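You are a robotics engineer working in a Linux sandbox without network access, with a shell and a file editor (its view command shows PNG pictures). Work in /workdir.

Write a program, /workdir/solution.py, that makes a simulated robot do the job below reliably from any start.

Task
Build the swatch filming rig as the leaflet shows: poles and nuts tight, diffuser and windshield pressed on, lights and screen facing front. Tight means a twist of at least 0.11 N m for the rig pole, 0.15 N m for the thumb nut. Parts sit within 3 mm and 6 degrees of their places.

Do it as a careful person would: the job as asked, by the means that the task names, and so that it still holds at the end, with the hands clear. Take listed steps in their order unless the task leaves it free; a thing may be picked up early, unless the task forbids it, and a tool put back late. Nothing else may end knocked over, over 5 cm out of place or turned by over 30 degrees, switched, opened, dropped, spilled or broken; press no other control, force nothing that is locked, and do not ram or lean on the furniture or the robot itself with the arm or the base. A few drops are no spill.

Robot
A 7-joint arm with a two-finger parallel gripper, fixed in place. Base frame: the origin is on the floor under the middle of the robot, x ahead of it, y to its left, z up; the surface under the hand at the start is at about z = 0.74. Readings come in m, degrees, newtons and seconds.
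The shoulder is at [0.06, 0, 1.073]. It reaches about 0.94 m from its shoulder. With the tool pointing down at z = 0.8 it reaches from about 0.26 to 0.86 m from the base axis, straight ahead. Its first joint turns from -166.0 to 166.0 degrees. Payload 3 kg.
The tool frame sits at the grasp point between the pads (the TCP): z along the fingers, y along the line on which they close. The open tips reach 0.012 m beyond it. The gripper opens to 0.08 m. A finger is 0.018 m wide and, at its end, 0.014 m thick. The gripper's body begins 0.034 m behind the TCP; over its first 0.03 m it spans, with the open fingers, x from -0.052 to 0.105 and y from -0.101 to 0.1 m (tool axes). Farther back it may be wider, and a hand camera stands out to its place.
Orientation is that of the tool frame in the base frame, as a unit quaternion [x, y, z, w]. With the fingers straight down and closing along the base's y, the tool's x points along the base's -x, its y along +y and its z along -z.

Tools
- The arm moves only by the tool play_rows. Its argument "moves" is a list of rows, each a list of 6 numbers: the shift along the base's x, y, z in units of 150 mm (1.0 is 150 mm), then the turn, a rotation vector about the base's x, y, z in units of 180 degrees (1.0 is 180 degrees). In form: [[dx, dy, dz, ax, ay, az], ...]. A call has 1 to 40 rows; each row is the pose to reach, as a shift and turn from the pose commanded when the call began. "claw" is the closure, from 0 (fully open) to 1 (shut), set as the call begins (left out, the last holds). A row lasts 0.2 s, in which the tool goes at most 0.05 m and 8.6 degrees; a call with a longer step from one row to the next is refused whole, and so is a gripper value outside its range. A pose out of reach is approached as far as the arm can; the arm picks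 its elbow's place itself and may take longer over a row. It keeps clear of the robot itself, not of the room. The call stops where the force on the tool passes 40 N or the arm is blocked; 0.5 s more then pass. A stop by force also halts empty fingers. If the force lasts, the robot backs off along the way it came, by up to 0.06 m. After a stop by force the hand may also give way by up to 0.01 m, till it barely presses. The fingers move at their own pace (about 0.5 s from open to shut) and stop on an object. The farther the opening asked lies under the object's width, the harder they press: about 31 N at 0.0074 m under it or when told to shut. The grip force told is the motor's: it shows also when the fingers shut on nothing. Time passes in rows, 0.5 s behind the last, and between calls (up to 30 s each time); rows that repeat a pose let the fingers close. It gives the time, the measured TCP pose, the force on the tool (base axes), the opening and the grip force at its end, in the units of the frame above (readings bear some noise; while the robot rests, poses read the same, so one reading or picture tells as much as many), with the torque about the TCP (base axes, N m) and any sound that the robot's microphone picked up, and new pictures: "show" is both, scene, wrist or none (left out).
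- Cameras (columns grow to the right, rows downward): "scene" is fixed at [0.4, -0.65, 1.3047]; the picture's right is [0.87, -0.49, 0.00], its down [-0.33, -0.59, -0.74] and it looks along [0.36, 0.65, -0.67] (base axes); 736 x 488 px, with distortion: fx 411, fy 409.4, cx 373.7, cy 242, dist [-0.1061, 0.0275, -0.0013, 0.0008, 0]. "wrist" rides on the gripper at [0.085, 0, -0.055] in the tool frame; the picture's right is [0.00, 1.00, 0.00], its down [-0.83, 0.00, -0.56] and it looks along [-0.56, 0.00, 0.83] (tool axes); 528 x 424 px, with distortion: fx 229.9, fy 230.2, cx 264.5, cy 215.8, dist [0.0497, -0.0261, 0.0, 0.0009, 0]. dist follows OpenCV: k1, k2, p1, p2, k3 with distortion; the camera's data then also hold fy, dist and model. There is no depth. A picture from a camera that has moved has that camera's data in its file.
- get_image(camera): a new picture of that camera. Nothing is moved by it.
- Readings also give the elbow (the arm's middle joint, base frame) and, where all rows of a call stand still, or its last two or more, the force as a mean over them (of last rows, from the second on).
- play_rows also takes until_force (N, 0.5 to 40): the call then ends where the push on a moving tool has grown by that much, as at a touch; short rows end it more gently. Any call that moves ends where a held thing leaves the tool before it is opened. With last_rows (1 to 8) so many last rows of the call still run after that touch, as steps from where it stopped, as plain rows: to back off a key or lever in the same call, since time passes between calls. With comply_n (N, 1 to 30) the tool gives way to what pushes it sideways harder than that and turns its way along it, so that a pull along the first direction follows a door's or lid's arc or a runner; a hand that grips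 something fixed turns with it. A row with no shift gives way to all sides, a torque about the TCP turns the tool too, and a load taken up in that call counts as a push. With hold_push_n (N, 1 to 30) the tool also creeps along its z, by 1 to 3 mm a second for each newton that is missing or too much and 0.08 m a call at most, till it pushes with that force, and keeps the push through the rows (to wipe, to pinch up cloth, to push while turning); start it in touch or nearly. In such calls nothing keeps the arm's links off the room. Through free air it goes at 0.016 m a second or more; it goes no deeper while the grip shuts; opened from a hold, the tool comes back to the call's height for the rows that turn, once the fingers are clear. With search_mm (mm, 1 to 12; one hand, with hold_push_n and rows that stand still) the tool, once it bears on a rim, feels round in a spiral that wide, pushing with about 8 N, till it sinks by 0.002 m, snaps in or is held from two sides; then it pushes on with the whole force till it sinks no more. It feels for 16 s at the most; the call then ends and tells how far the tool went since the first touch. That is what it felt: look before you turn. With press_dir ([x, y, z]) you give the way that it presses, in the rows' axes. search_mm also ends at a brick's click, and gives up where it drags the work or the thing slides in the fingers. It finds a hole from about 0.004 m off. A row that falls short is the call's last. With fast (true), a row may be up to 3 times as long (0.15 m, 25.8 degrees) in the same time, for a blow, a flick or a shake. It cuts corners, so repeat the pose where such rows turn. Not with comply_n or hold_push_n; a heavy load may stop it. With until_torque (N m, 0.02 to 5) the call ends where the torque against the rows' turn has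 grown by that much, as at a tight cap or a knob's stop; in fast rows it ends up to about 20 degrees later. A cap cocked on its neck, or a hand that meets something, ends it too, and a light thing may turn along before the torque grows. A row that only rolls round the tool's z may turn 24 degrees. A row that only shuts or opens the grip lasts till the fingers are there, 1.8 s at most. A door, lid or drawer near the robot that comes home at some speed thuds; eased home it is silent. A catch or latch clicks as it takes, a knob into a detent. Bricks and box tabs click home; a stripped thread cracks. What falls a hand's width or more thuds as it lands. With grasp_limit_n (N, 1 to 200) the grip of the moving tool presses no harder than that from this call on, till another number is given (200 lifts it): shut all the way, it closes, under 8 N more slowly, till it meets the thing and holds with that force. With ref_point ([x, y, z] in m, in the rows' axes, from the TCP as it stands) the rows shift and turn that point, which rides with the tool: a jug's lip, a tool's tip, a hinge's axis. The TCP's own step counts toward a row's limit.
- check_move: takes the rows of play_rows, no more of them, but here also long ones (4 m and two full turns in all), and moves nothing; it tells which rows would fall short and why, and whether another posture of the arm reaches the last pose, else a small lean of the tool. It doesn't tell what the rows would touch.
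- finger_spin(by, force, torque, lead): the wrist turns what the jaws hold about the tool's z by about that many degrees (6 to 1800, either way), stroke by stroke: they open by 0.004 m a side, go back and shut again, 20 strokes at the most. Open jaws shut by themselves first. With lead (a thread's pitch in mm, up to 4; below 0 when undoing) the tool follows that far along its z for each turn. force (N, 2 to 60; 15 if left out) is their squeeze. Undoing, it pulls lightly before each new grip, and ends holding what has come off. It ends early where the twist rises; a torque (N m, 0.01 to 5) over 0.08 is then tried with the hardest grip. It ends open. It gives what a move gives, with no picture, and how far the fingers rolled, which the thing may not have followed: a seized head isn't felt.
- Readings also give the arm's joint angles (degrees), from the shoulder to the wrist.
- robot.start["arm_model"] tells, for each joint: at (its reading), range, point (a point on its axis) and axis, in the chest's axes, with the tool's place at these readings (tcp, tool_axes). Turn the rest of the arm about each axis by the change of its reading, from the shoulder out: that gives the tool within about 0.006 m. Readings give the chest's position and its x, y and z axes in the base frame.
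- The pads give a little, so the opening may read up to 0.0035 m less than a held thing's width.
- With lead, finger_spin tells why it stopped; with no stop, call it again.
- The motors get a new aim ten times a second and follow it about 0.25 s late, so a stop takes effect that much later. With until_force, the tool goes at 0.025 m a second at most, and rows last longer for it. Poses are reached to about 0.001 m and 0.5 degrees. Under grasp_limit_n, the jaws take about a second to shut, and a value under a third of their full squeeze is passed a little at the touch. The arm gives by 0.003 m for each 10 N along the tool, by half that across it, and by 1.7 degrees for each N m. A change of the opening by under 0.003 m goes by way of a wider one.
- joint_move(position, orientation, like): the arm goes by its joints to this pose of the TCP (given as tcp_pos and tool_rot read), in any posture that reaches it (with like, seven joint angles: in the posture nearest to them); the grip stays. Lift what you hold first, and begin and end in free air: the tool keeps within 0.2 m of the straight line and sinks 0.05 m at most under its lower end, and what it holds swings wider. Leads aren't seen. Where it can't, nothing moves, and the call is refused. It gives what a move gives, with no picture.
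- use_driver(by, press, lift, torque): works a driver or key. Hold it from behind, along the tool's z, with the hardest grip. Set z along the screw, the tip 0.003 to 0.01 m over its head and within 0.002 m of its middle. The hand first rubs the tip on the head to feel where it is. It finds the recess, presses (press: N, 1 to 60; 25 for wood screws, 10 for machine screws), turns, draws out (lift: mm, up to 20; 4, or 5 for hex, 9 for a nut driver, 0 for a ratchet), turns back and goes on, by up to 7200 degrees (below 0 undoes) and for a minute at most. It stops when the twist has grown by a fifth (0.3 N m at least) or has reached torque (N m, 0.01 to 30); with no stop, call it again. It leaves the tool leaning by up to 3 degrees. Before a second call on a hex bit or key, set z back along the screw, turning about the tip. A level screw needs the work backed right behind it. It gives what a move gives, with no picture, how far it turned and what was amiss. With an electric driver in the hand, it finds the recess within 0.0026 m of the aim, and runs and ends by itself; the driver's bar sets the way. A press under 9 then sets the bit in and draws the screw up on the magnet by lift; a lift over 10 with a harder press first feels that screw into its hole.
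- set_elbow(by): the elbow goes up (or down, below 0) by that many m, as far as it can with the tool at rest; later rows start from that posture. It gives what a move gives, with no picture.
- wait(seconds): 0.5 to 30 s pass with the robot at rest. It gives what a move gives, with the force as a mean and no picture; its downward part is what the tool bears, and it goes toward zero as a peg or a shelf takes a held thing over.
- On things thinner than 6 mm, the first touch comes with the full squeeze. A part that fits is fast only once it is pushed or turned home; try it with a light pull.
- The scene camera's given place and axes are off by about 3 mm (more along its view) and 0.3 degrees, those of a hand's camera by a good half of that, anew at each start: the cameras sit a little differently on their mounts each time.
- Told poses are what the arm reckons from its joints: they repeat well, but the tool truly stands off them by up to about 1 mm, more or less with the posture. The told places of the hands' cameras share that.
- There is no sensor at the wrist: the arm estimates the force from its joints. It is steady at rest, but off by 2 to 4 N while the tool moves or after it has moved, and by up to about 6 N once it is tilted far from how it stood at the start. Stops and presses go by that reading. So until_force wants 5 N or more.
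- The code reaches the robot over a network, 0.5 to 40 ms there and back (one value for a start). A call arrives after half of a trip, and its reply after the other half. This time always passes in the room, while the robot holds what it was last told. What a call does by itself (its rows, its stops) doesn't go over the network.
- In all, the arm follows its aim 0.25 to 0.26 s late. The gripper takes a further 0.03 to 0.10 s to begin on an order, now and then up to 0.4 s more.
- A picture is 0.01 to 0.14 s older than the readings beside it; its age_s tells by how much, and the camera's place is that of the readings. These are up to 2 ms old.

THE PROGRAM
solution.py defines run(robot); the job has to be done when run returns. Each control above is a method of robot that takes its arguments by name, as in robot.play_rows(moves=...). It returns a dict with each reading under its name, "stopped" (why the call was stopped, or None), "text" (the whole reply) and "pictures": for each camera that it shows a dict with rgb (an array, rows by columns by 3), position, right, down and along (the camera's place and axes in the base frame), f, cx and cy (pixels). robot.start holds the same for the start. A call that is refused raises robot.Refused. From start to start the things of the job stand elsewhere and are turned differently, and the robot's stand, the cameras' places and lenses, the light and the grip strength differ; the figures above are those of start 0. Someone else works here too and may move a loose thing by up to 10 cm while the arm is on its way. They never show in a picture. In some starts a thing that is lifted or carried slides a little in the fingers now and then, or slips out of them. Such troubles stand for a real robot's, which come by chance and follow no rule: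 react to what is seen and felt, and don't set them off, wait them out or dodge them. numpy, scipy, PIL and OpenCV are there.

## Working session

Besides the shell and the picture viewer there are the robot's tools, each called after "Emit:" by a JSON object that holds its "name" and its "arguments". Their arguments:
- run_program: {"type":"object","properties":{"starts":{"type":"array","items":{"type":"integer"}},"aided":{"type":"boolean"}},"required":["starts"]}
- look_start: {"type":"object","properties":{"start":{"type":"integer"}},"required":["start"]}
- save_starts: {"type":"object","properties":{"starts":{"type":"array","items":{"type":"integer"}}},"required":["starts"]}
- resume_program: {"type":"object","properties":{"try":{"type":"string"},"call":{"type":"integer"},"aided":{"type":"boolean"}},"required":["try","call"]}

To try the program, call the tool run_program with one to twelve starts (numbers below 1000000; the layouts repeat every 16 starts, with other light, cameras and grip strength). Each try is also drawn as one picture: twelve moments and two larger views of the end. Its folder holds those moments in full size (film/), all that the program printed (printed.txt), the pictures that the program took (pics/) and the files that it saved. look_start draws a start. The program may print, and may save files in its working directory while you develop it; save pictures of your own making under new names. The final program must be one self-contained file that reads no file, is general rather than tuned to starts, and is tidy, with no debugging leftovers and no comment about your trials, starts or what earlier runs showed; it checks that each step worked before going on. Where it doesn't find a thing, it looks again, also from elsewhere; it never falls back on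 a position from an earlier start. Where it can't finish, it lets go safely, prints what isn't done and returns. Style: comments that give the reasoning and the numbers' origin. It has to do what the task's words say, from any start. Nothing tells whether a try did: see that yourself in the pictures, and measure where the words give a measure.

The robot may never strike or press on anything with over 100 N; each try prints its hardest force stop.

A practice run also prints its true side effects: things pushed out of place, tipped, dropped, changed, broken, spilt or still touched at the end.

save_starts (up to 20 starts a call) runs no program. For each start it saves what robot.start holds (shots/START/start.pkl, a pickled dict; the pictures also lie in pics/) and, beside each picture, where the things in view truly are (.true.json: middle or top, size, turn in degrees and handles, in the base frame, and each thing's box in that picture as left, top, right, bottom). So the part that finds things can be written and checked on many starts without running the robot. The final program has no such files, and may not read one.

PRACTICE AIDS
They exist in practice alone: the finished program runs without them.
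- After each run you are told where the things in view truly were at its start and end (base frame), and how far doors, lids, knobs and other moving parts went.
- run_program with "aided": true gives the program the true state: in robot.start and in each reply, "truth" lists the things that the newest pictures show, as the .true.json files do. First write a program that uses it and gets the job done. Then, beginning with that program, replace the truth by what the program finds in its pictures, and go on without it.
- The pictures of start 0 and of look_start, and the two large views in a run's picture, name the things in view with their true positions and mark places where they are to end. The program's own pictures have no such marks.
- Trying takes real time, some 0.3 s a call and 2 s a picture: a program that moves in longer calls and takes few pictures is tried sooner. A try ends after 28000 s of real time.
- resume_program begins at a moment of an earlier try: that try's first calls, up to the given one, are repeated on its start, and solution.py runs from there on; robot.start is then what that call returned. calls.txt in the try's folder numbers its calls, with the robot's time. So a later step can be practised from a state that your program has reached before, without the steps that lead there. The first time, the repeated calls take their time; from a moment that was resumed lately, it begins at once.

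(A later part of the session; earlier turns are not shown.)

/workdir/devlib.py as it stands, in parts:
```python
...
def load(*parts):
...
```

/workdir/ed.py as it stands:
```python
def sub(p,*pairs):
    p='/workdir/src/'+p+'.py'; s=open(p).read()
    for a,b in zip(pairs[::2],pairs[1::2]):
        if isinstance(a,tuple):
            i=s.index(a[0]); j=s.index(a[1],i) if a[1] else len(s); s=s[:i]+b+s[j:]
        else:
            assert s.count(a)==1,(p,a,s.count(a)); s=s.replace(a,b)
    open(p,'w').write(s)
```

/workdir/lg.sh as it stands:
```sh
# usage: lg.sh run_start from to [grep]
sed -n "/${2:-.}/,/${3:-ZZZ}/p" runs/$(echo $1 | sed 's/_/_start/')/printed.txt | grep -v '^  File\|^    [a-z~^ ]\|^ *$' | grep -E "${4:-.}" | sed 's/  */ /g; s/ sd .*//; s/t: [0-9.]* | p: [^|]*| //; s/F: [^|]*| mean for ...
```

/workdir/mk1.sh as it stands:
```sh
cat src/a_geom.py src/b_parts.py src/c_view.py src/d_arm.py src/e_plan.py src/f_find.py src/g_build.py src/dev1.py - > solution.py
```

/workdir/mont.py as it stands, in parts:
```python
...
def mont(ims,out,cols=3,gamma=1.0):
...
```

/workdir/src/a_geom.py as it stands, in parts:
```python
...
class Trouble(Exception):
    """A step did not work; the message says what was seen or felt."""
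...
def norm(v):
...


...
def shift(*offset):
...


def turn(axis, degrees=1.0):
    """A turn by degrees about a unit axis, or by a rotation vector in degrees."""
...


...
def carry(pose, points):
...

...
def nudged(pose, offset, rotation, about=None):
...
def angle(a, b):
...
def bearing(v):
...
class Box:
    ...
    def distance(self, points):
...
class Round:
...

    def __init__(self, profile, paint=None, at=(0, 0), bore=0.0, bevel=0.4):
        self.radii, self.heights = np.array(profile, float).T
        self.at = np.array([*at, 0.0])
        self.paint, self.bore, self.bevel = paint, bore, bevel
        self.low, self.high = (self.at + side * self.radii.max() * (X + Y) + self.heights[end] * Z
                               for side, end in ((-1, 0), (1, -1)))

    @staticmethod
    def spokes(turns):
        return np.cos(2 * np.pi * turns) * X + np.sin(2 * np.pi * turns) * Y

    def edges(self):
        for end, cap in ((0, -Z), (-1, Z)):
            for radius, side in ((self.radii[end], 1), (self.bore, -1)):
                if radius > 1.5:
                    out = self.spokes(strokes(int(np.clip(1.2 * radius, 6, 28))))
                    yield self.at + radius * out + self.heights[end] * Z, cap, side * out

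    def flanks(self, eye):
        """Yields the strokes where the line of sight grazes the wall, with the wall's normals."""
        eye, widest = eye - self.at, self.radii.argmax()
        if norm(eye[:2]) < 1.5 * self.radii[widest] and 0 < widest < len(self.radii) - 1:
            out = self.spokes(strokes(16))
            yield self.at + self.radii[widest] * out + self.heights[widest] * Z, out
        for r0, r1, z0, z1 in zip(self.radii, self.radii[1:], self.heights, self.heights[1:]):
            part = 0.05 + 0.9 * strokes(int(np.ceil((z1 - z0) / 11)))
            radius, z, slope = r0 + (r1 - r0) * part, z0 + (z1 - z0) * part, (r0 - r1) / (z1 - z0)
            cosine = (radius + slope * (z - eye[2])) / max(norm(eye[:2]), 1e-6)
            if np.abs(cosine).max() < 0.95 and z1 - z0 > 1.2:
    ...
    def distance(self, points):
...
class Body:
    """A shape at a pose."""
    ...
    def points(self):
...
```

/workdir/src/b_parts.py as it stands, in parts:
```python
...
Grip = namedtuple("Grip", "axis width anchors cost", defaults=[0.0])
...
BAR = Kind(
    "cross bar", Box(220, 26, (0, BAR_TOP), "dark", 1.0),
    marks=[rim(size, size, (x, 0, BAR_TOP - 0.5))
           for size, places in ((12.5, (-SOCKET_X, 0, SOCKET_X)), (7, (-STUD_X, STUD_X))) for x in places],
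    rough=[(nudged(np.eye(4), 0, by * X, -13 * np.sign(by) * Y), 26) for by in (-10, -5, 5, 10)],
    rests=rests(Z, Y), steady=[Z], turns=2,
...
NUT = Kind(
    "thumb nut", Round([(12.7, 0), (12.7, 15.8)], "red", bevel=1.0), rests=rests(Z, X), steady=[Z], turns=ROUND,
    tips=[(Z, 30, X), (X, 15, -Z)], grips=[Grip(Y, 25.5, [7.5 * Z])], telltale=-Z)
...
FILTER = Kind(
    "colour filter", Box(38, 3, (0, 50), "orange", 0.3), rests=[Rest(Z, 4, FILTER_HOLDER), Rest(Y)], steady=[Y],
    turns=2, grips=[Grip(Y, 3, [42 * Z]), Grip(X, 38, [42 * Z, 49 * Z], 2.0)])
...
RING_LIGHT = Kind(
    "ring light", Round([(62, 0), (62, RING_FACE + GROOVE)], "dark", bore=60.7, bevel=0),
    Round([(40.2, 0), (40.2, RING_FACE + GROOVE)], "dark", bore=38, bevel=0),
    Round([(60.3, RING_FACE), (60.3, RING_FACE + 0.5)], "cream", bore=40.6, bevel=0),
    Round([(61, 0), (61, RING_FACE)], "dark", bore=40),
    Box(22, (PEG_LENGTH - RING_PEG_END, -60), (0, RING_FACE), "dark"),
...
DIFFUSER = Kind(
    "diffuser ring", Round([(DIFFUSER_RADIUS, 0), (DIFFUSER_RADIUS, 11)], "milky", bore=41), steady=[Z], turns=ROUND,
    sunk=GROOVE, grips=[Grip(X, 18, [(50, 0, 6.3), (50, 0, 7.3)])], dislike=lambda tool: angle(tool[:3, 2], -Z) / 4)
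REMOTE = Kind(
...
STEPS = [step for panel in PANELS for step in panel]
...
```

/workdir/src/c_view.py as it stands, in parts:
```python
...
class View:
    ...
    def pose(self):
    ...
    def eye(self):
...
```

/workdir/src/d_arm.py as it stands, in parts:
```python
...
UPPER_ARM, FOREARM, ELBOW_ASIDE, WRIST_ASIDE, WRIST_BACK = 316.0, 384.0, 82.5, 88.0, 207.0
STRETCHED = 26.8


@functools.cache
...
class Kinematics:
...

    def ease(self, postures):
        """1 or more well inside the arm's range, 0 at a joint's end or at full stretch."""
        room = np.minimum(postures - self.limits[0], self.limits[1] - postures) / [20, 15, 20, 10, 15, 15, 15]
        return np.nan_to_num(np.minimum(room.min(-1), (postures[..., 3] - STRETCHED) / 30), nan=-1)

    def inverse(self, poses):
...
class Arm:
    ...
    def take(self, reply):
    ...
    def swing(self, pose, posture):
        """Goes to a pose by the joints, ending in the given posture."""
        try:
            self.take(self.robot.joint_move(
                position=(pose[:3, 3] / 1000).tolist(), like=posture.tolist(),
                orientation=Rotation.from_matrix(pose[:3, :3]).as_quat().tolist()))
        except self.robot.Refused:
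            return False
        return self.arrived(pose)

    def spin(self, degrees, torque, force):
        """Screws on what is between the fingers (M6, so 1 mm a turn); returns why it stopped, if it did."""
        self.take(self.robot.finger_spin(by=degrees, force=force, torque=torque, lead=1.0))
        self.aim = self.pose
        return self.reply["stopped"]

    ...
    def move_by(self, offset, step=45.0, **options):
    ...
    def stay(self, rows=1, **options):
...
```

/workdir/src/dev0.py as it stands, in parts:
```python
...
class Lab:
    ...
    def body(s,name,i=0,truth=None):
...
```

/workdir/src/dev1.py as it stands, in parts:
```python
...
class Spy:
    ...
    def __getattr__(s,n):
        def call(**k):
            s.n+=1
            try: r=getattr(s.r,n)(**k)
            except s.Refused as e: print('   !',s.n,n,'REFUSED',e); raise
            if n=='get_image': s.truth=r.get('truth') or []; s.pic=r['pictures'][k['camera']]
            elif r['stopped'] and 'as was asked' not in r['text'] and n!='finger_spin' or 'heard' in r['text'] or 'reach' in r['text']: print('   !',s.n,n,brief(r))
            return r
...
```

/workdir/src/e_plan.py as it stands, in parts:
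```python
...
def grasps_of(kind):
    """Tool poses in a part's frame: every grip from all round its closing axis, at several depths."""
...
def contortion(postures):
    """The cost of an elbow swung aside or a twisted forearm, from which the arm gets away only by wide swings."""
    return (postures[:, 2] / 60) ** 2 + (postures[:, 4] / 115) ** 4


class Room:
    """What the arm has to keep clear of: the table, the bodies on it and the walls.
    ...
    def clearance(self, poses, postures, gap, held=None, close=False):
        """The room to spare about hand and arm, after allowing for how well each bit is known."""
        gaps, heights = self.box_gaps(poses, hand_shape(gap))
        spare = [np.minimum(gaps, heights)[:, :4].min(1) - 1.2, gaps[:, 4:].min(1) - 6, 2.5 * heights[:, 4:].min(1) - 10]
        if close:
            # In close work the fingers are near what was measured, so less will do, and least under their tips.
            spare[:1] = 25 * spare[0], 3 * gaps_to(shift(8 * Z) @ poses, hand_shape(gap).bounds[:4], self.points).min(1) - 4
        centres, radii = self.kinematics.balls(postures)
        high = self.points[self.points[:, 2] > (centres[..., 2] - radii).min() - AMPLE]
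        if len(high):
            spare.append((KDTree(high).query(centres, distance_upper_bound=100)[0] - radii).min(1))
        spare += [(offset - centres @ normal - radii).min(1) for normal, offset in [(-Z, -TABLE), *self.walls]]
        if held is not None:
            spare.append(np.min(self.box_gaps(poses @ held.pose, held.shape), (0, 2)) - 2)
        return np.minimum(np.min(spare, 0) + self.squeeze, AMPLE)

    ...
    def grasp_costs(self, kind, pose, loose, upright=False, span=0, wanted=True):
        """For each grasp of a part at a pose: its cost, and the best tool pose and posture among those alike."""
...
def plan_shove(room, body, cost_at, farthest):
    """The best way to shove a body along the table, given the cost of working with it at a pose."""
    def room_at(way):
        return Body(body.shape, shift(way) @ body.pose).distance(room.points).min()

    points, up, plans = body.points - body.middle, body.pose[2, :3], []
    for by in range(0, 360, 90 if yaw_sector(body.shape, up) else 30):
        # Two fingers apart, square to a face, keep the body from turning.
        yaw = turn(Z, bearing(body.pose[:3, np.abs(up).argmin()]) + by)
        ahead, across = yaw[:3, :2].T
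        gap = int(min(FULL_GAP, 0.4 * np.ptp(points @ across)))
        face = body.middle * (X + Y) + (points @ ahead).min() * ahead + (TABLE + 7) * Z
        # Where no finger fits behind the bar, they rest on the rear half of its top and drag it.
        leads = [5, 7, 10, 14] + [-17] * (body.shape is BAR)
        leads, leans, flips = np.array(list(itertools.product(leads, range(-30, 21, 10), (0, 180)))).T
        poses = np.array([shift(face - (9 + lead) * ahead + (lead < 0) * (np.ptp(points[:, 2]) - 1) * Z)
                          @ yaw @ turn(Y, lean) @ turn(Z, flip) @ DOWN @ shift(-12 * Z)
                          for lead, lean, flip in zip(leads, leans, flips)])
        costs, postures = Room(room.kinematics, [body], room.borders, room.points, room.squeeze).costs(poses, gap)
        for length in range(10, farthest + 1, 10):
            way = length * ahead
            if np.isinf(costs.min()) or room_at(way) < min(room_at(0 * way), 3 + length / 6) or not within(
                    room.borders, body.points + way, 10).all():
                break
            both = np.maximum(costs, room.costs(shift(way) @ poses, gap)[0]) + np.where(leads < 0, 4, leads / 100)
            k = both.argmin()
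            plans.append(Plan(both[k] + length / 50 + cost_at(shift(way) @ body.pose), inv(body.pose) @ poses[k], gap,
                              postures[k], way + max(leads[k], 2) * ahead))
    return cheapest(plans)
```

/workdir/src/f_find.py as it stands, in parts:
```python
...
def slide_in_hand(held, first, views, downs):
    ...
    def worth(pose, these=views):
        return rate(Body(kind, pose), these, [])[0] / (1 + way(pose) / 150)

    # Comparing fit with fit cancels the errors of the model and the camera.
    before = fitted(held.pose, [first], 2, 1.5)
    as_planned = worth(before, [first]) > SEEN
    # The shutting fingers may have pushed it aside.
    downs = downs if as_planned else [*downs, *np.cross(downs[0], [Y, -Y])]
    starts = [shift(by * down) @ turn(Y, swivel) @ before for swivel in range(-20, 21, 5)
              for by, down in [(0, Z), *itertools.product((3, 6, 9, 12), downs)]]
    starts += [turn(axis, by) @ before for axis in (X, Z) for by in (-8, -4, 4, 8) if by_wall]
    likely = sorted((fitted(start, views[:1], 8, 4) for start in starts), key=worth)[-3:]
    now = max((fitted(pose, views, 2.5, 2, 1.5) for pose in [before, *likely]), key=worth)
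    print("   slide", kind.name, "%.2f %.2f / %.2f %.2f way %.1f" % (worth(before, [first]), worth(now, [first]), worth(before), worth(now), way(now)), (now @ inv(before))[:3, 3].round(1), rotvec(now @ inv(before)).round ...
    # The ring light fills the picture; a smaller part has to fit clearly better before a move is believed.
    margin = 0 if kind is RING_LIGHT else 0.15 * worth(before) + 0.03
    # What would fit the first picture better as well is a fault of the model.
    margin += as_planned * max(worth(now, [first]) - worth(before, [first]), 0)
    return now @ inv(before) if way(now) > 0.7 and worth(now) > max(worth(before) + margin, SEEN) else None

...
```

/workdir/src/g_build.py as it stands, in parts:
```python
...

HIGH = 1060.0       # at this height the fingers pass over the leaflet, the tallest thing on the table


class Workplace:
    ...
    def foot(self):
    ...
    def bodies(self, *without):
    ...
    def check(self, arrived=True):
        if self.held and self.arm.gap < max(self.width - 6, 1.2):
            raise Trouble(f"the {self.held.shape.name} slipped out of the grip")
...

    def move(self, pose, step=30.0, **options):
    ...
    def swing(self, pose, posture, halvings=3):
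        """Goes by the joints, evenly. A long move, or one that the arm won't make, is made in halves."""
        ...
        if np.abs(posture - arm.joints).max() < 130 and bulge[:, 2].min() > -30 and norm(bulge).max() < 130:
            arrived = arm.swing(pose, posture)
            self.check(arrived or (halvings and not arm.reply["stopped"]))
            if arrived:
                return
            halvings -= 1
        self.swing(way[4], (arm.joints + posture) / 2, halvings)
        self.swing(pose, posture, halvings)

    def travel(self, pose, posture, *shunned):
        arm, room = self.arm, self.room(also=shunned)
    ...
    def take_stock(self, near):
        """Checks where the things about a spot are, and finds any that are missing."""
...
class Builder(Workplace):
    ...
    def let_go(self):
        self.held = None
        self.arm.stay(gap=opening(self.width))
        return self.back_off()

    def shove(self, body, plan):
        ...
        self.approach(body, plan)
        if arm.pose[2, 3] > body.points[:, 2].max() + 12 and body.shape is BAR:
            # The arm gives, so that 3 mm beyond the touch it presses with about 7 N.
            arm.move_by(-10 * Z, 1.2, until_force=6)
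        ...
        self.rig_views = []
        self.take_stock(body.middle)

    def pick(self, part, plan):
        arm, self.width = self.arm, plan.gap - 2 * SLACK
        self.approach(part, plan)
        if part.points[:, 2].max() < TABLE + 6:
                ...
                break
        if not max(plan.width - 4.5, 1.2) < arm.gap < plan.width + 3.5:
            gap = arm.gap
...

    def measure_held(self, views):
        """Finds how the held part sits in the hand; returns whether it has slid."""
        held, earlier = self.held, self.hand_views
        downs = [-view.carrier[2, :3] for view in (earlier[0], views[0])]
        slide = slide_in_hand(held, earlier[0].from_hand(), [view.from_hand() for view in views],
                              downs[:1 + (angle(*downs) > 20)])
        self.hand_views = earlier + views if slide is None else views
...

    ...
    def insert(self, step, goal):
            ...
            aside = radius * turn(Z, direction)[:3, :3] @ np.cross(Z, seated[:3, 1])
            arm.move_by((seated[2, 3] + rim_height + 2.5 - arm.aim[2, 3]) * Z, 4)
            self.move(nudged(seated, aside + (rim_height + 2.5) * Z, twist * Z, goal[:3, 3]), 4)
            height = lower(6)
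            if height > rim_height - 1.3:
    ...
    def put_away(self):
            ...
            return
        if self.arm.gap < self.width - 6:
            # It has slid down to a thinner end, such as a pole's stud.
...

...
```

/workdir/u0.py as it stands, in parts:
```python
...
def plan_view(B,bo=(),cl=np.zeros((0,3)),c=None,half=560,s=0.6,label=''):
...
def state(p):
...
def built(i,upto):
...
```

View /workdir/pics/a.png

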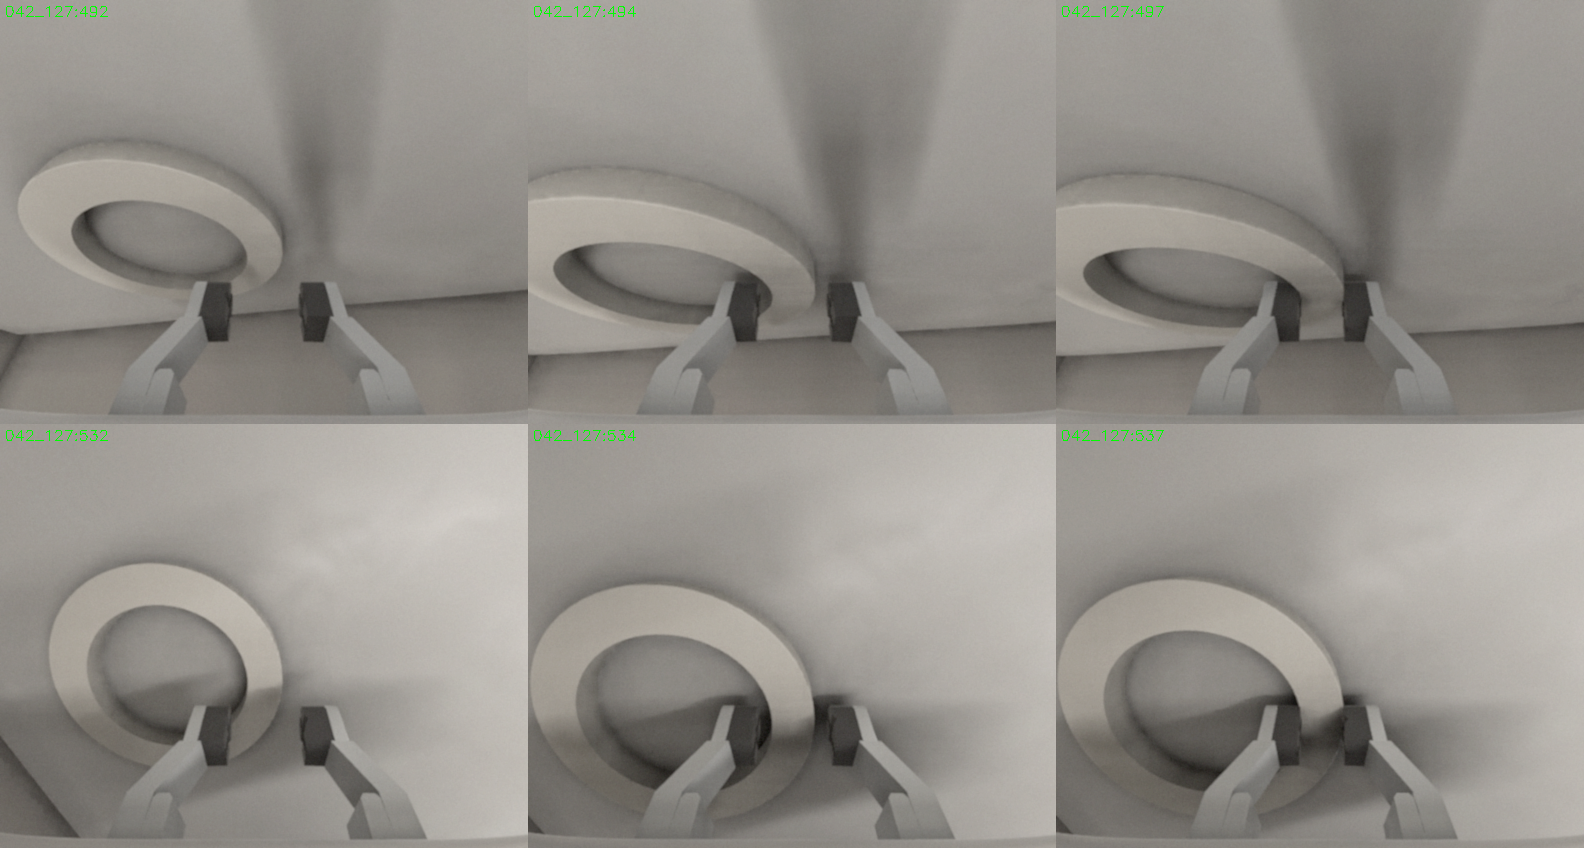

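```bash
cd /workdir; cp -r src src_042; cat > e1.py <<'E'
from ed import sub
sub('d_arm',
'''STRETCHED = 26.8
''','''STRETCHED = 26.8
MAST = -225 + 180j      # x + iy from the shoulder to the mast on the robot's stand, as the scene camera shows it
''',
'''    def ease(self, postures):
        """1 or more well inside the arm's range, 0 at a joint's end or at full stretch."""
        room = np.minimum(postures - self.limits[0], self.limits[1] - postures) / [20, 15, 20, 10, 15, 15, 15]
        return np.nan_to_num(np.minimum(room.min(-1), (postures[..., 3] - STRETCHED) / 30), nan=-1)
''','''    @staticmethod
    def off_mast(postures):
        """The room between the elbow and the mast; their radii and the robot's own margin take up 105 mm."""
        heading, lean, twist = np.moveaxis(np.radians(postures[..., :3]), -1, 0)
        mast = MAST * np.exp(-1j * heading) - UPPER_ARM * np.sin(lean)
        elbow = ELBOW_ASIDE * (np.cos(twist) * np.cos(lean) + 1j * np.sin(twist))
        return np.minimum(np.abs(mast), np.abs(mast - elbow)) - 105

    def ease(self, postures):
        """1 or more well inside the arm's range, 0 at a joint's end, at full stretch or at the mast."""
        room = np.minimum(postures - self.limits[0], self.limits[1] - postures) / [20, 15, 20, 10, 15, 15, 15]
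        least = np.min([room.min(-1), (postures[..., 3] - STRETCHED) / 30, self.off_mast(postures) / 50], 0)
        return np.nan_to_num(least, nan=-1)
''',
('''        """Goes to a pose by the joints, ending in the given posture."""''','''    def spin('''),
'''        """Goes to a pose by the joints, ending in the given posture."""
        self.take(self.robot.joint_move(position=(pose[:3, 3] / 1000).tolist(), like=posture.tolist(),
                                        orientation=Rotation.from_matrix(pose[:3, :3]).as_quat().tolist()))
        return self.arrived(pose)

''')
sub('e_plan',
'''        if held is not None:
            spare.append(np.min(self.box_gaps''','''        spare.append(self.kinematics.off_mast(postures) + 15)
        if held is not None:
            spare.append(np.min(self.box_gaps''',
'''        # Where no finger fits behind the bar, they rest on the rear half of its top and drag it.
        leads = [5, 7, 10, 14] + [-17] * (body.shape is BAR)
''','''        # Where no finger fits behind the bar, or a part lies too flat for them, they rest on its top and drag it.
        leads = [5, 7, 10, 14] * (height > 8) + [-17] * (body.shape is BAR or height < 12)
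''',
'''(lead < 0) * (np.ptp(points[:, 2]) - 1) * Z)''','''(lead < 0) * (height - 1) * Z)''',
'''    points, up, plans = body.points - body.middle, body.pose[2, :3], []
''','''    points, up, plans = body.points - body.middle, body.pose[2, :3], []
    height = float(np.ptp(points[:, 2]))
''',
'''    return (postures[:, 2] / 60) ** 2 + (postures[:, 4] / 115) ** 4''','''    return (postures[:, 2] / 60) ** 2 + (postures[:, 2] / 75) ** 6 + (postures[:, 4] / 115) ** 4''')
sub('b_parts','''grips=[Grip(X, 18, [(50, 0, 6.3), (50, 0, 7.3)])], dislike''','''grips=[Grip(X, 18, [(50, 0, z) for z in (6.3, 7.3, 8.1)])],
    dislike''')
sub('f_find',
'''    starts = [shift(by * down) @ turn(Y, swivel) @ before for swivel in range(-20, 21, 5)
              for by, down in [(0, Z), *itertools.product((3, 6, 9, 12), downs)]]
''','''    starts = [shift(by * down) @ turn(Y, swivel) @ before
              for by, down in [(0, Z), *itertools.product((3, 6, 9, 12, 16, 20, 25, 30), downs)]
              for swivel in (range(-20, 21, 5) if by < 15 else (-8, 0, 8))]
''')
sub('g_build',
'''self.arm.gap < max(self.width - 6, 1.2):''','''self.arm.gap < max(self.width - GIVE, 1.2):''',
'''if not max(plan.width - 4.5, 1.2)''','''if not max(plan.width - GIVE, 1.2)''',
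'''        if self.arm.gap < self.width - 6:''','''        if self.arm.gap < self.width - GIVE:''',
'''the tallest thing on the table
''','''the tallest thing on the table
GIVE = 4.5          # the pads give by up to 3.5 mm, and the parts' widths are known to 1 mm
''',
'''            arrived = arm.swing(pose, posture)
            self.check(arrived or (halvings and not arm.reply["stopped"]))
            if arrived:
                return
            halvings -= 1
''','''            try:
                arrived = arm.swing(pose, posture)
                if arrived or arm.reply["stopped"] or not halvings:
                    return self.check(arrived)
            except self.robot.Refused:
                if not halvings:
                    return self.move(pose)
            halvings -= 1
''',
'''            self.held = None
            return
''','''            self.held = None
            return self.arm.stay(gap=self.width)
''',
'''        if arm.pose[2, 3] > body.points[:, 2].max() + 12 and body.shape is BAR:
''','''        before = body.middle
        if carry(arm.pose, 12 * Z)[2] > body.points[:, 2].max() + 3:
''',
'''        self.take_stock(body.middle)

''','''        self.take_stock(body.middle)
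        if any(other.shape is body.shape and norm(other.middle - before) < 3 for other in self.bodies()):
            raise Trouble(f"the {body.shape.name} didn't give way")

''',
'''        held, earlier = self.held, self.hand_views
''','''        held, earlier = self.held, self.hand_views
        if held.shape is FILTER and abs(held.pose[1, 1]) > 0.9:
            return False        # seen edge on, it is a mere line however it sits
''',
'''            arm.move_by((seated[2, 3] + rim_height + 2.5 - arm.aim[2, 3]) * Z, 4)
            self.move(nudged(seated, aside + (rim_height + 2.5) * Z, twist * Z, goal[:3, 3]), 4)
''','''            # The first try feels its way from where the part is, as that may hang lower than it is thought to.
            over = rim_height + 2.5 if radius or twist else (arm.aim - seated)[2, 3]
            arm.move_by((seated[2, 3] + over - arm.aim[2, 3]) * Z, 4)
            self.move(nudged(seated, aside + over * Z, twist * Z, goal[:3, 3]), 4)
''')
sub('dev1','''            s.n+=1
''','''            s.n+=1
            if s.n>1500: raise KeyboardInterrupt
''',"""print('   !',s.n,n,'REFUSED',e); raise""","""print('   !',s.n,n,'REFUSED',np.round(s.q),np.round(k.get('like',0)),e); raise
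            s.q=r.get('joint angles',s.q)""","s.n=0;","s.n=0; s.q=0;")
E
PYTHONPATH=. python3 e1.py; (timeout 570 python3 w7.py 042_108 042_105 042_104 042_97 > w7a.txt 2>&1 &  timeout 570 python3 w7.py 042_110 042_127 042_101 042_103 038_106 > w7b.txt 2>&1; wait); cat w7a.txt w7b.txt | grep -B1 MOVED | sed 's/  */ /g' | grep -v '^--' | paste - - | cut -c1-190; wc -l w7?.txt; grep -c Error w7?.txt
```

```text
042_108 309 true [-1. -1. 28. 2.] slide microphone 0.58 0.08 / 0.10 0.49 way 29.2 [-1. -0.2 28.9] [ 0.2 1.5 -0. ]	 ==> MOVED [-0.9 -0.2 28.9] 1s
042_108 502 true [-2. -6. 5. -2.] slide ring light 0.63 0.22 / 0.17 0.58 way 18.2 [-8.3 0.9 1.8] [ 5.2 2. -5.6]	 ==> MOVED [-2.4 -5.6 4.9] 3s
042_108 591 true [ 1. -0. 0. 4.] slide shutter remote 0.59 0.37 / 0.44 0.64 way 3.9 [ 2.4 -0.1 -0.6] [-0. 1.5 0. ]	 ==> MOVED [ 3.2 -0.1 -0.9] 1s
042_108 634 true [10. 1. 19. -0.] slide phone 0.51 0.22 / 0.39 0.65 way 21.6 [11. -0. 18.5] [-0. 0.1 -0. ]	 ==> MOVED [11.1 -0. 18.5] 1s
042_108 775 true [10. -1. 17. 0.] slide phone 0.63 0.26 / 0.34 0.62 way 20.1 [11.1 -0. 16.7] [-0.1 -0.2 -0. ]	 ==> MOVED [10.9 0. 16.8] 1s
042_105 595 true [-0. -0. -0. -1.] slide colour filter 0.40 0.41 / 0.44 0.62 way 8.4 [ 7.5 -0. 0.2] [ -0. -11. 0.]	 ==> MOVED [ 2.2 -0. -1.1] 1s
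042_105 810 true [-1. -1. 4. -2.] slide diffuser ring 0.46 0.17 / 0.19 0.61 way 10.0 [0.9 0.4 4. ] [-0.2 -6.2 -0.6]	 ==> MOVED [-0.8 0.5 4.3] 2s
042_104 555 true [-1. 1. -1. 0.] slide shutter remote 0.47 0.47 / 0.51 0.63 way 4.7 [-3.2 0. 3.3] [-0. -0.5 -0. ]	 ==> MOVED [-3.4 0. 3.2] 1s
042_97 235 true [ 0. -1. 0. -0.] slide battery pack 0.62 0.50 / 0.62 0.77 way 1.0 [0.9 0. 0.1] [ 0. -0. -0.]	 ==> MOVED [ 0.9 -0. 0.1] 0s
042_97 460 true [-0. -1. -0. 0.] slide colour filter 0.37 0.32 / 0.28 0.47 way 9.0 [7.7 0. 0.9] [ 0. -13. 0.]	 ==> MOVED [1.8 0. 0.2] 1s
042_110 584 true [-1. 1. 1. -0.] slide phone 0.50 0.48 / 0.62 0.75 way 1.5 [-0.3 -0. 0. ] [-0.1 0.8 -0.1]	 ==> MOVED [ 0.5 0.1 -0.4] 1s
042_127 135 true [ 1. 0. 15. 0.] slide rig pole 0.60 0.31 / 0.23 0.43 way 14.5 [-0.5 0. 14.4] [ 0.2 0.5 -0. ]	 ==> MOVED [-0.3 -0. 14.4] 1s
042_127 174 true [-0. 1. -0. 0.] slide cross bar 0.67 0.65 / 0.54 0.67 way 2.6 [-0.4 0.1 -0.4] [ 0. -0.9 0.2]	 ==> MOVED [-0.5 -0. -0.8] 1s
042_127 581 true [ 0. 1. 0. -1.] slide diffuser ring 0.36 0.39 / 0.39 0.72 way 2.6 [-1.7 1. -0.6] [ 0.6 -0.7 1.5]	 ==> MOVED [-0.5 1. -1.1] 2s
038_106 464 true [0. 1. 1. 0.] slide ring light 0.55 0.52 / 0.71 0.73 way 3.0 [ 0.1 -0.1 1.4] [ 0.9 -0.8 -0.1]	 ==> MOVED [-0.4 -0.6 1.1] 4s
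038_106 552 true [-1. -2. -1. 0.] slide shutter remote 0.53 0.60 / 0.48 0.66 way 2.6 [-0.7 -0. 0.4] [-0. -2.3 0. ]	 ==> MOVED [-1.4 -0. -0.1] 1s
   71 w7a.txt
   77 w7b.txt
  148 total
w7a.txt:0
w7b.txt:0
```

```bash
cd /workdir; cat p2.sh v2.py; sh lg.sh 042_105 "RECOVER 198" "pick cross" "FIND|TRUE|Try" 150 | head -30; tail -c 1500 cov2.txt
```

```text
export OMP_NUM_THREADS=1 OPENBLAS_NUM_THREADS=1; python3 $1 $2 > o1.txt 2>&1 & python3 $1 $3 > o2.txt 2>&1; wait; cat o1.txt o2.txt
# offline: the Builder's own planning from a saved state; args layout:first_step
from u0 import *
exec(open('src/g_build.py').read(),G)
for a in sys.argv[1:]:
    i,first=map(int,a.split(':')); t=time.time()
    B,bo,cl,K=built(i,first); b=G['Builder'].__new__(G['Builder']); foot=B[0]
    b.kinematics,b.borders,b.clutter,b.squeeze,b.laid_aside,b.whim=K,bo,cl,0,[],0*Z
    b.rig={'foot':foot}; done=[x for x in B if hasattr(x,'done')]
    for s in STEPS[:first]: b.rig[s.name]=min([x for x in done if x.shape is s.kind],key=lambda x:norm(x.pose-foot.pose@s.seat).sum())
    kinds=[s.kind for s in STEPS]; b.loose=[x for x in B if x.shape in kinds and x not in done]; b.fixtures=[x for x in B[1:] if x.shape not in kinds]
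    out=f'{i}:'
    for _ in range(40):
        left=[s for s in STEPS if s.name not in b.rig]
        if not left: break
        b.take_stock=lambda *a:None
        try: p,s,part=b.plan_next([s for s in left if PANEL_OF[s.name]==PANEL_OF[left[0].name]])
        except Trouble as e: out+=f' !!{e}'; break
        out+=' %s %.1f'%(NAME[id(part.shape)][:4].lower(),p.cost)+('r%.0fw%.0f'%(norm(rotvec(p.grasp@inv(p.tool))),p.width) if p.grasp is not None and not np.allclose(p.grasp,p.tool) else '')+'q'*(b.squeeze//2)+'/%.0f'%angle((part.pose@p.tool)[:3,2],-Z)
        if p.way is not None: part.pose=shift(p.way-5*unit(p.way))@part.pose; out+='S'
        elif p.target is not None: part.pose=p.target; out+='>'
        else: part.pose=foot.pose@s.seat; b.loose.remove(part); b.rig[s.name]=part
    print(out,'%.0fs'%(time.time()-t),flush=True)
 TRUE MOVE 201 cross bar [646. 450. 748.] [639. 431. 779.] 16 tcp [ 624. 425. 1060.]
 FIND cross bar 4 0.39 (([671., 460., 748.]), 42, array([ 0., -0., 1.]), 1)
 FIND cross bar 8 0.31 (([685., 464., 753.]), 55, array([ 0., 1., -0.]), 1)
 FIND cross bar 12 0.35 (([690., 478., 748.]), 42, array([-0., -0., 1.]), 1)
 FIND cross bar 16 0.35 (([690., 478., 748.]), 42, array([-0., -0., 1.]), 1)
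 FIND cross bar 20 0.41 (([690., 478., 748.]), 42, array([ 0., -0., 1.]), 1)
 FIND cross bar 22 0.31 (([679., 469., 748.]), 42, array([-0., 0., 1.]), 1)
 FIND cross bar 26 0.33 (([727., 507., 753.]), 42, array([ 0., 1., -0.]), 1)
 FIND cross bar 30 0.33 (([727., 507., 753.]), 42, array([ 0., 1., -0.]), 1)
 FIND cross bar 34 0.31 (([679., 469., 748.]), 42, array([-0., 0., 1.]), 1)
 FIND cross bar 38 0.31 (([679., 469., 748.]), 42, array([-0., 0., 1.]), 1)
Trying again: the cross bar is nowhere to be seen.
 FIND cross bar 4 0.41 (([716., 498., 753.]), -152, array([ 0., 1., -0.]), 1)
 FIND cross bar 8 0.27 (([679., 489., 748.]), 55, array([-0., -0., 1.]), 1)
 FIND cross bar 12 0.30 (([732., 506., 753.]), -152, array([ 0., 1., -0.]), 1)
 FIND cross bar 16 0.30 (([729., 504., 753.]), -152, array([-0., 1., -0.]), 1)
 FIND cross bar 20 0.27 (([732., 506., 753.]), 30, array([-0., 1., -0.]), 1)
 FIND cross bar 24 0.38 (([723., 507., 748.]), 40, array([0., 0., 1.]), 1)
 FIND cross bar 26 0.72 (([639., 433., 778.]), 42, array([-0.27, -0. , 0.96]), 1)
 FIND cross bar 28 0.29 (([723., 506., 748.]), 40, array([ 0., -0., 1.]), 1)
 FIND cross bar 32 0.54 (([639., 431., 775.]), 42, array([-0.24, -0.02, 0.97]), 1)
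0: batt 0.2/0 pole 0.0/0 pole 2.4/0 bar 1.0/22 nut 0.5/0 nut 2.6/0 fill 0.2/8 micr 0.0/0 filt 0.6/0 wind 0.1/8 ring 4.7/7 diff 2.4/0 remo 4.0/38 phon 1.7/45 247s
2: batt 0.1/0 pole 0.0/0 pole 0.0/0 bar 1.5/22 nut 0.4/0 nut 0.5/0 fill 0.2/0 micr 0.1/0 filt 2.5/23 wind 0.0/0 ring 6.6/0 diff 8.4/22 remo 3.1/52 phon 1.6/53 278s
3: batt 0.3/0 pole 2.6/0 !!the hand can't get at the left pole or its place 156s
4: batt 0.0/0 pole 0.0/0 pole 0.0/0 bar 2.4/8 nut 1.3/0 nut 7.2/8> nut 0.4/0 fill 0.2/0 micr 0.4/8 filt 2.1/7 wind 0.1/8 ring 5.7/7 diff 2.6/0 remo 5.5/0> remo 2.5/60 phon 3.0/30 148s
6: batt 0.2/15 pole 0.0/0 pole 0.0/0 bar 9.6/0S bar 6.1/0 nut 1.0/0 nut 10.7/30> nut 0.4/0 fill 0.2/0 micr 0.0/0 filt 1.7/0 wind 0.0/0 ring 14.7/0> ring 10.4/38 diff 9.6/15 remo 5.5/30 phon 1.6/30 181s
10: batt 0.5/0 pole 0.0/0 pole 0.0/0 bar 2.9/15 nut 0.4/0 nut 0.5/0 fill 0.2/0 micr 0.3/0 filt 3.6/8 wind 0.0/0 ring 13.1/0> ring 8.7/38 !!the hand can't get at the diffuser or its place 138s
11: pole 0.0/0 pole 0.0/0 phon 15.7/0> batt 12.6/38 bar 13.5/0S bar 9.2/8 nut 0.4/0 nut 0.4/0 fill 0.2/0 micr 0.0/0 filt 0.6/0 wind 0.0/0 ring 8.7/7 diff 5.3/0 remo 5.0/37 phon 3.2/30 112s
13: batt 0.1/0 pole 0.0/0 pole 0.0/0 bar 5.8r5w26/9> bar 0.1/0 nut 0.4/0 nut 3.4/0 fill 0.5/8 micr 0.8/15 filt 1.7/15 wind 0.0/0 ring 5.3/0 diff 2.2/0 remo 7.1/0> remo 2.1/60 phon 1.6/45 102s
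```

```bash
cd /workdir; sh p2.sh v2.py "10:10 1:0 7:0" "9:0 15:0 12:0"; cat w9.py
```

```text
10: ring 13.1/0> ring 8.7/38 !!the hand can't get at the diffuser or its place 45s
1: pole 0.0/0 pole 0.0/0 phon 17.2/8> batt 13.7/38 bar 7.9/7 nut 0.4/0 nut 1.5/0 fill 6.3/8 micr 0.0/0 filt 0.7/0 wind 0.0/0 ring 11.0/8 diff 7.0/8 remo 11.7r40w10/45> remo 4.5/38 phon 3.8/30 98s
7: batt 0.0/0 pole 0.0/0 pole 0.0/0 bar 3.2/22 nut 2.7/0 nut 5.6/30> nut 0.4/0 fill 0.2/0 micr 6.4/8> micr 3.3/45 filt 0.9/0 wind 0.0/0 ring 5.5/0 diff 2.2/0 remo 9.6r40w10/45> remo 2.3/38 phon 1.5/30 86s
9: batt 0.0/0 pole 0.0/0 pole 0.0/0 bar 12.5/0S bar 8.0/7 nut 0.4/0 nut 4.9/37> nut 0.4/0 fill 2.4/30 micr 0.0/0 filt 2.4/0 wind 0.1/7 ring 13.5/0 diff 8.7/15 remo 2.0/30 phon 7.7/45 91s
15: batt 0.1/0 pole 0.0/0 pole 0.0/0 bar 4.4/0 nut 2.0/0 nut 8.5/15> nut 0.4/0 fill 0.2/0 micr 0.0/0 filt 3.5/8 wind 0.2/15 ring 5.3/0 diff 7.8/15 remo 5.3/30 phon 1.7/45 61s
12: batt 1.6/15 pole 0.1/0 pole 0.0/0 bar 3.8/15 nut 0.4/0 nut 0.5/0 fill 0.2/0 micr 0.0/0 filt 3.7/8 wind 0.0/0 ring 11.7/0> ring 7.3/38 diff 9.5/15 remo 14.1r20w30/37> remo 1.8/30 phon 1.6/45 79s
from u0 import *
import sys
ims=[]
for st,name in [a.split('=') for a in sys.argv[1:]]:
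    B,bo,cl,K=state(st); step=[s for s in STEPS if s.name.startswith(name)][0]
    foot=[b for b in B if b.shape is FOOT][0]; part=[b for b in B if b.shape is step.kind][-1]
    r=Room(K,[b for b in B if b is not part],bo,cl); goal=foot.pose@step.seat@shift(8*(step.kind is DIFFUSER)*Z)
    a=r.grasp_costs(step.kind,part.pose,True)[0]; b=r.grasp_costs(step.kind,goal,False,bool(step.torque))[0]
    t=time.time(); p=plan_transfer(r,part,goal,bool(step.torque))
    print(st,name,part.middle.round(),part.pose[2,:3].round(),'pick',a.min(),np.isfinite(a).sum(),'place',b.min(),np.isfinite(b).sum(),'plan',p.cost,p.target is not None and p.target[:3].round(1).tolist(),p.way,'%.0fs'%(time.time()-t),'foot',foot.middle.round(),round(bearing(foot.pose[:3,0])),'was',world(int(st[4:6]))[0].middle.round())
    ims.append(plan_view(B,bo,cl,half=520,s=.42,label=st)[...,::-1])
mont(ims,'pics/a.png',2)
```

```bash
cd /workdir; cat > x2.py <<'E'
from u0 import *
ims=[]
st=[p.split('state')[1][:-4] for p in glob.glob('runs/038_start106/state*.pkl')]
n=min((int(x) for x in st if 'ring light' in pickle.load(open(f'runs/038_start106/state{x}.pkl','rb'))['rig']))
for B,bo,cl,K in (built(10,11),state(f'038_106:{n}')):
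    step=STEPS[11]; foot=B[0]; part=[b for b in B if b.shape is step.kind][-1]
    r=Room(K,[b for b in B if b is not part],bo,cl); goal=foot.pose@step.seat@shift(8*(step.kind is DIFFUSER)*Z)
    a=r.grasp_costs(step.kind,part.pose,True)[0]; b=r.grasp_costs(step.kind,goal,False,bool(step.torque))[0]
    g=grasps_of(DIFFUSER); tl=np.round(angle(g.poses[:,:3,2],-Z))
    print(part.middle,foot.middle,bearing(foot.pose[:3,0]),bo,len(cl))
    print([(t,a[tl==t].min().round(1),b[tl==t].min().round(1)) for t in np.unique(tl)])
    ims.append(plan_view(B,bo,cl,half=620,s=.5)[...,::-1])
mont(ims,'pics/a.png',2)
E
python3 x2.py | sed 's/np.float64//g'
```

```text
[616.07 710.04 745.5 ] [511.7 378.3 756.5] 120.29297189883357 [(array([0.71, 0.71, 0.  ]), (1081.0516066146865)), (array([-0.71,  0.71,  0.  ]), (426.60905076830204)), (array([-0.71, -0.71,  0.  ]), (-291.8861076365556))] 3388
[((0.0), (inf), (inf)), ((7.0), (inf), (inf)), ((8.0), (inf), (inf)), ((15.0), (inf), (inf)), ((22.0), (inf), (inf)), ((23.0), (inf), (inf)), ((30.0), (inf), (inf)), ((38.0), (inf), (inf)), ((45.0), (inf), (7.3)), ((52.0), (inf), (8.0))]
[355.57 738.45 745.16] [511.83 378.75 756.75] 119.54072672261685 [(array([0.71, 0.71, 0.  ]), (1091.2906250346255)), (array([-0.71,  0.71,  0.  ]), (429.4541954237312)), (array([-0.71, -0.71,  0.  ]), (-291.75772376042823))] 3667
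[((0.0), (0.0), (inf)), ((7.0), (1.0), (inf)), ((8.0), (1.0), (inf)), ((15.0), (2.1), (inf)), ((22.0), (3.3), (inf)), ((23.0), (3.3), (inf)), ((30.0), (4.4), (inf)), ((38.0), (5.7), (inf)), ((45.0), (6.7), (7.2)), ((52.0), (17.3), (8.0))]
```

View /workdir/pics/a.png

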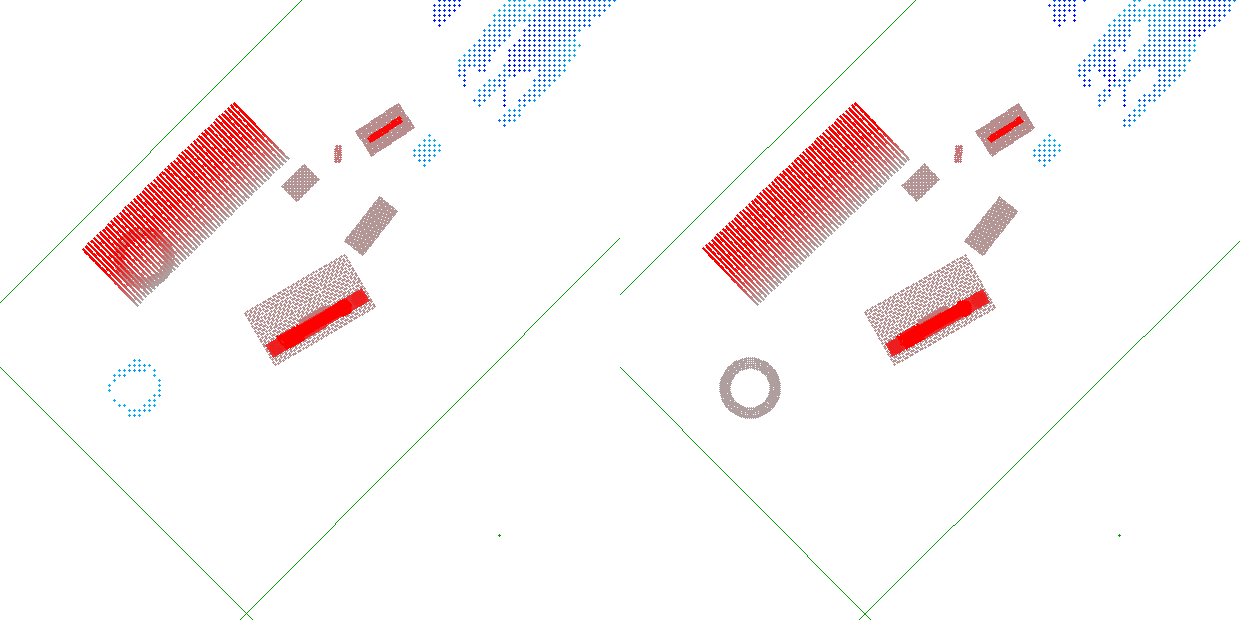

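```bash
cd /workdir; cat > e1.py <<'E'
from ed import sub
sub('g_build','''        self.loose.append(part)
        if holder:
''','''        self.loose.append(part)
        self.clutter = self.clutter[part.distance(self.clutter) > 12]
        if holder:
''')
E
PYTHONPATH=. python3 e1.py; python3 -c "
from u0 import *
print(Body(NUT,np.eye(4)).distance(np.zeros((0,3))).shape, Body(RING_LIGHT,np.eye(4)).distance(np.zeros((0,3))).shape)"; echo 'PATIENCE=10' | sh mk1.sh; python3 -c "import solution"; ls runs/042_start104 | grep -v state; df -h /workdir | tail -1
```

```text
(0,) (0,)
calls.txt
film
film.png
pics
printed.txt
shots.pkl
solution.py
/dev/vda        252G   11G   71G  14% /
```

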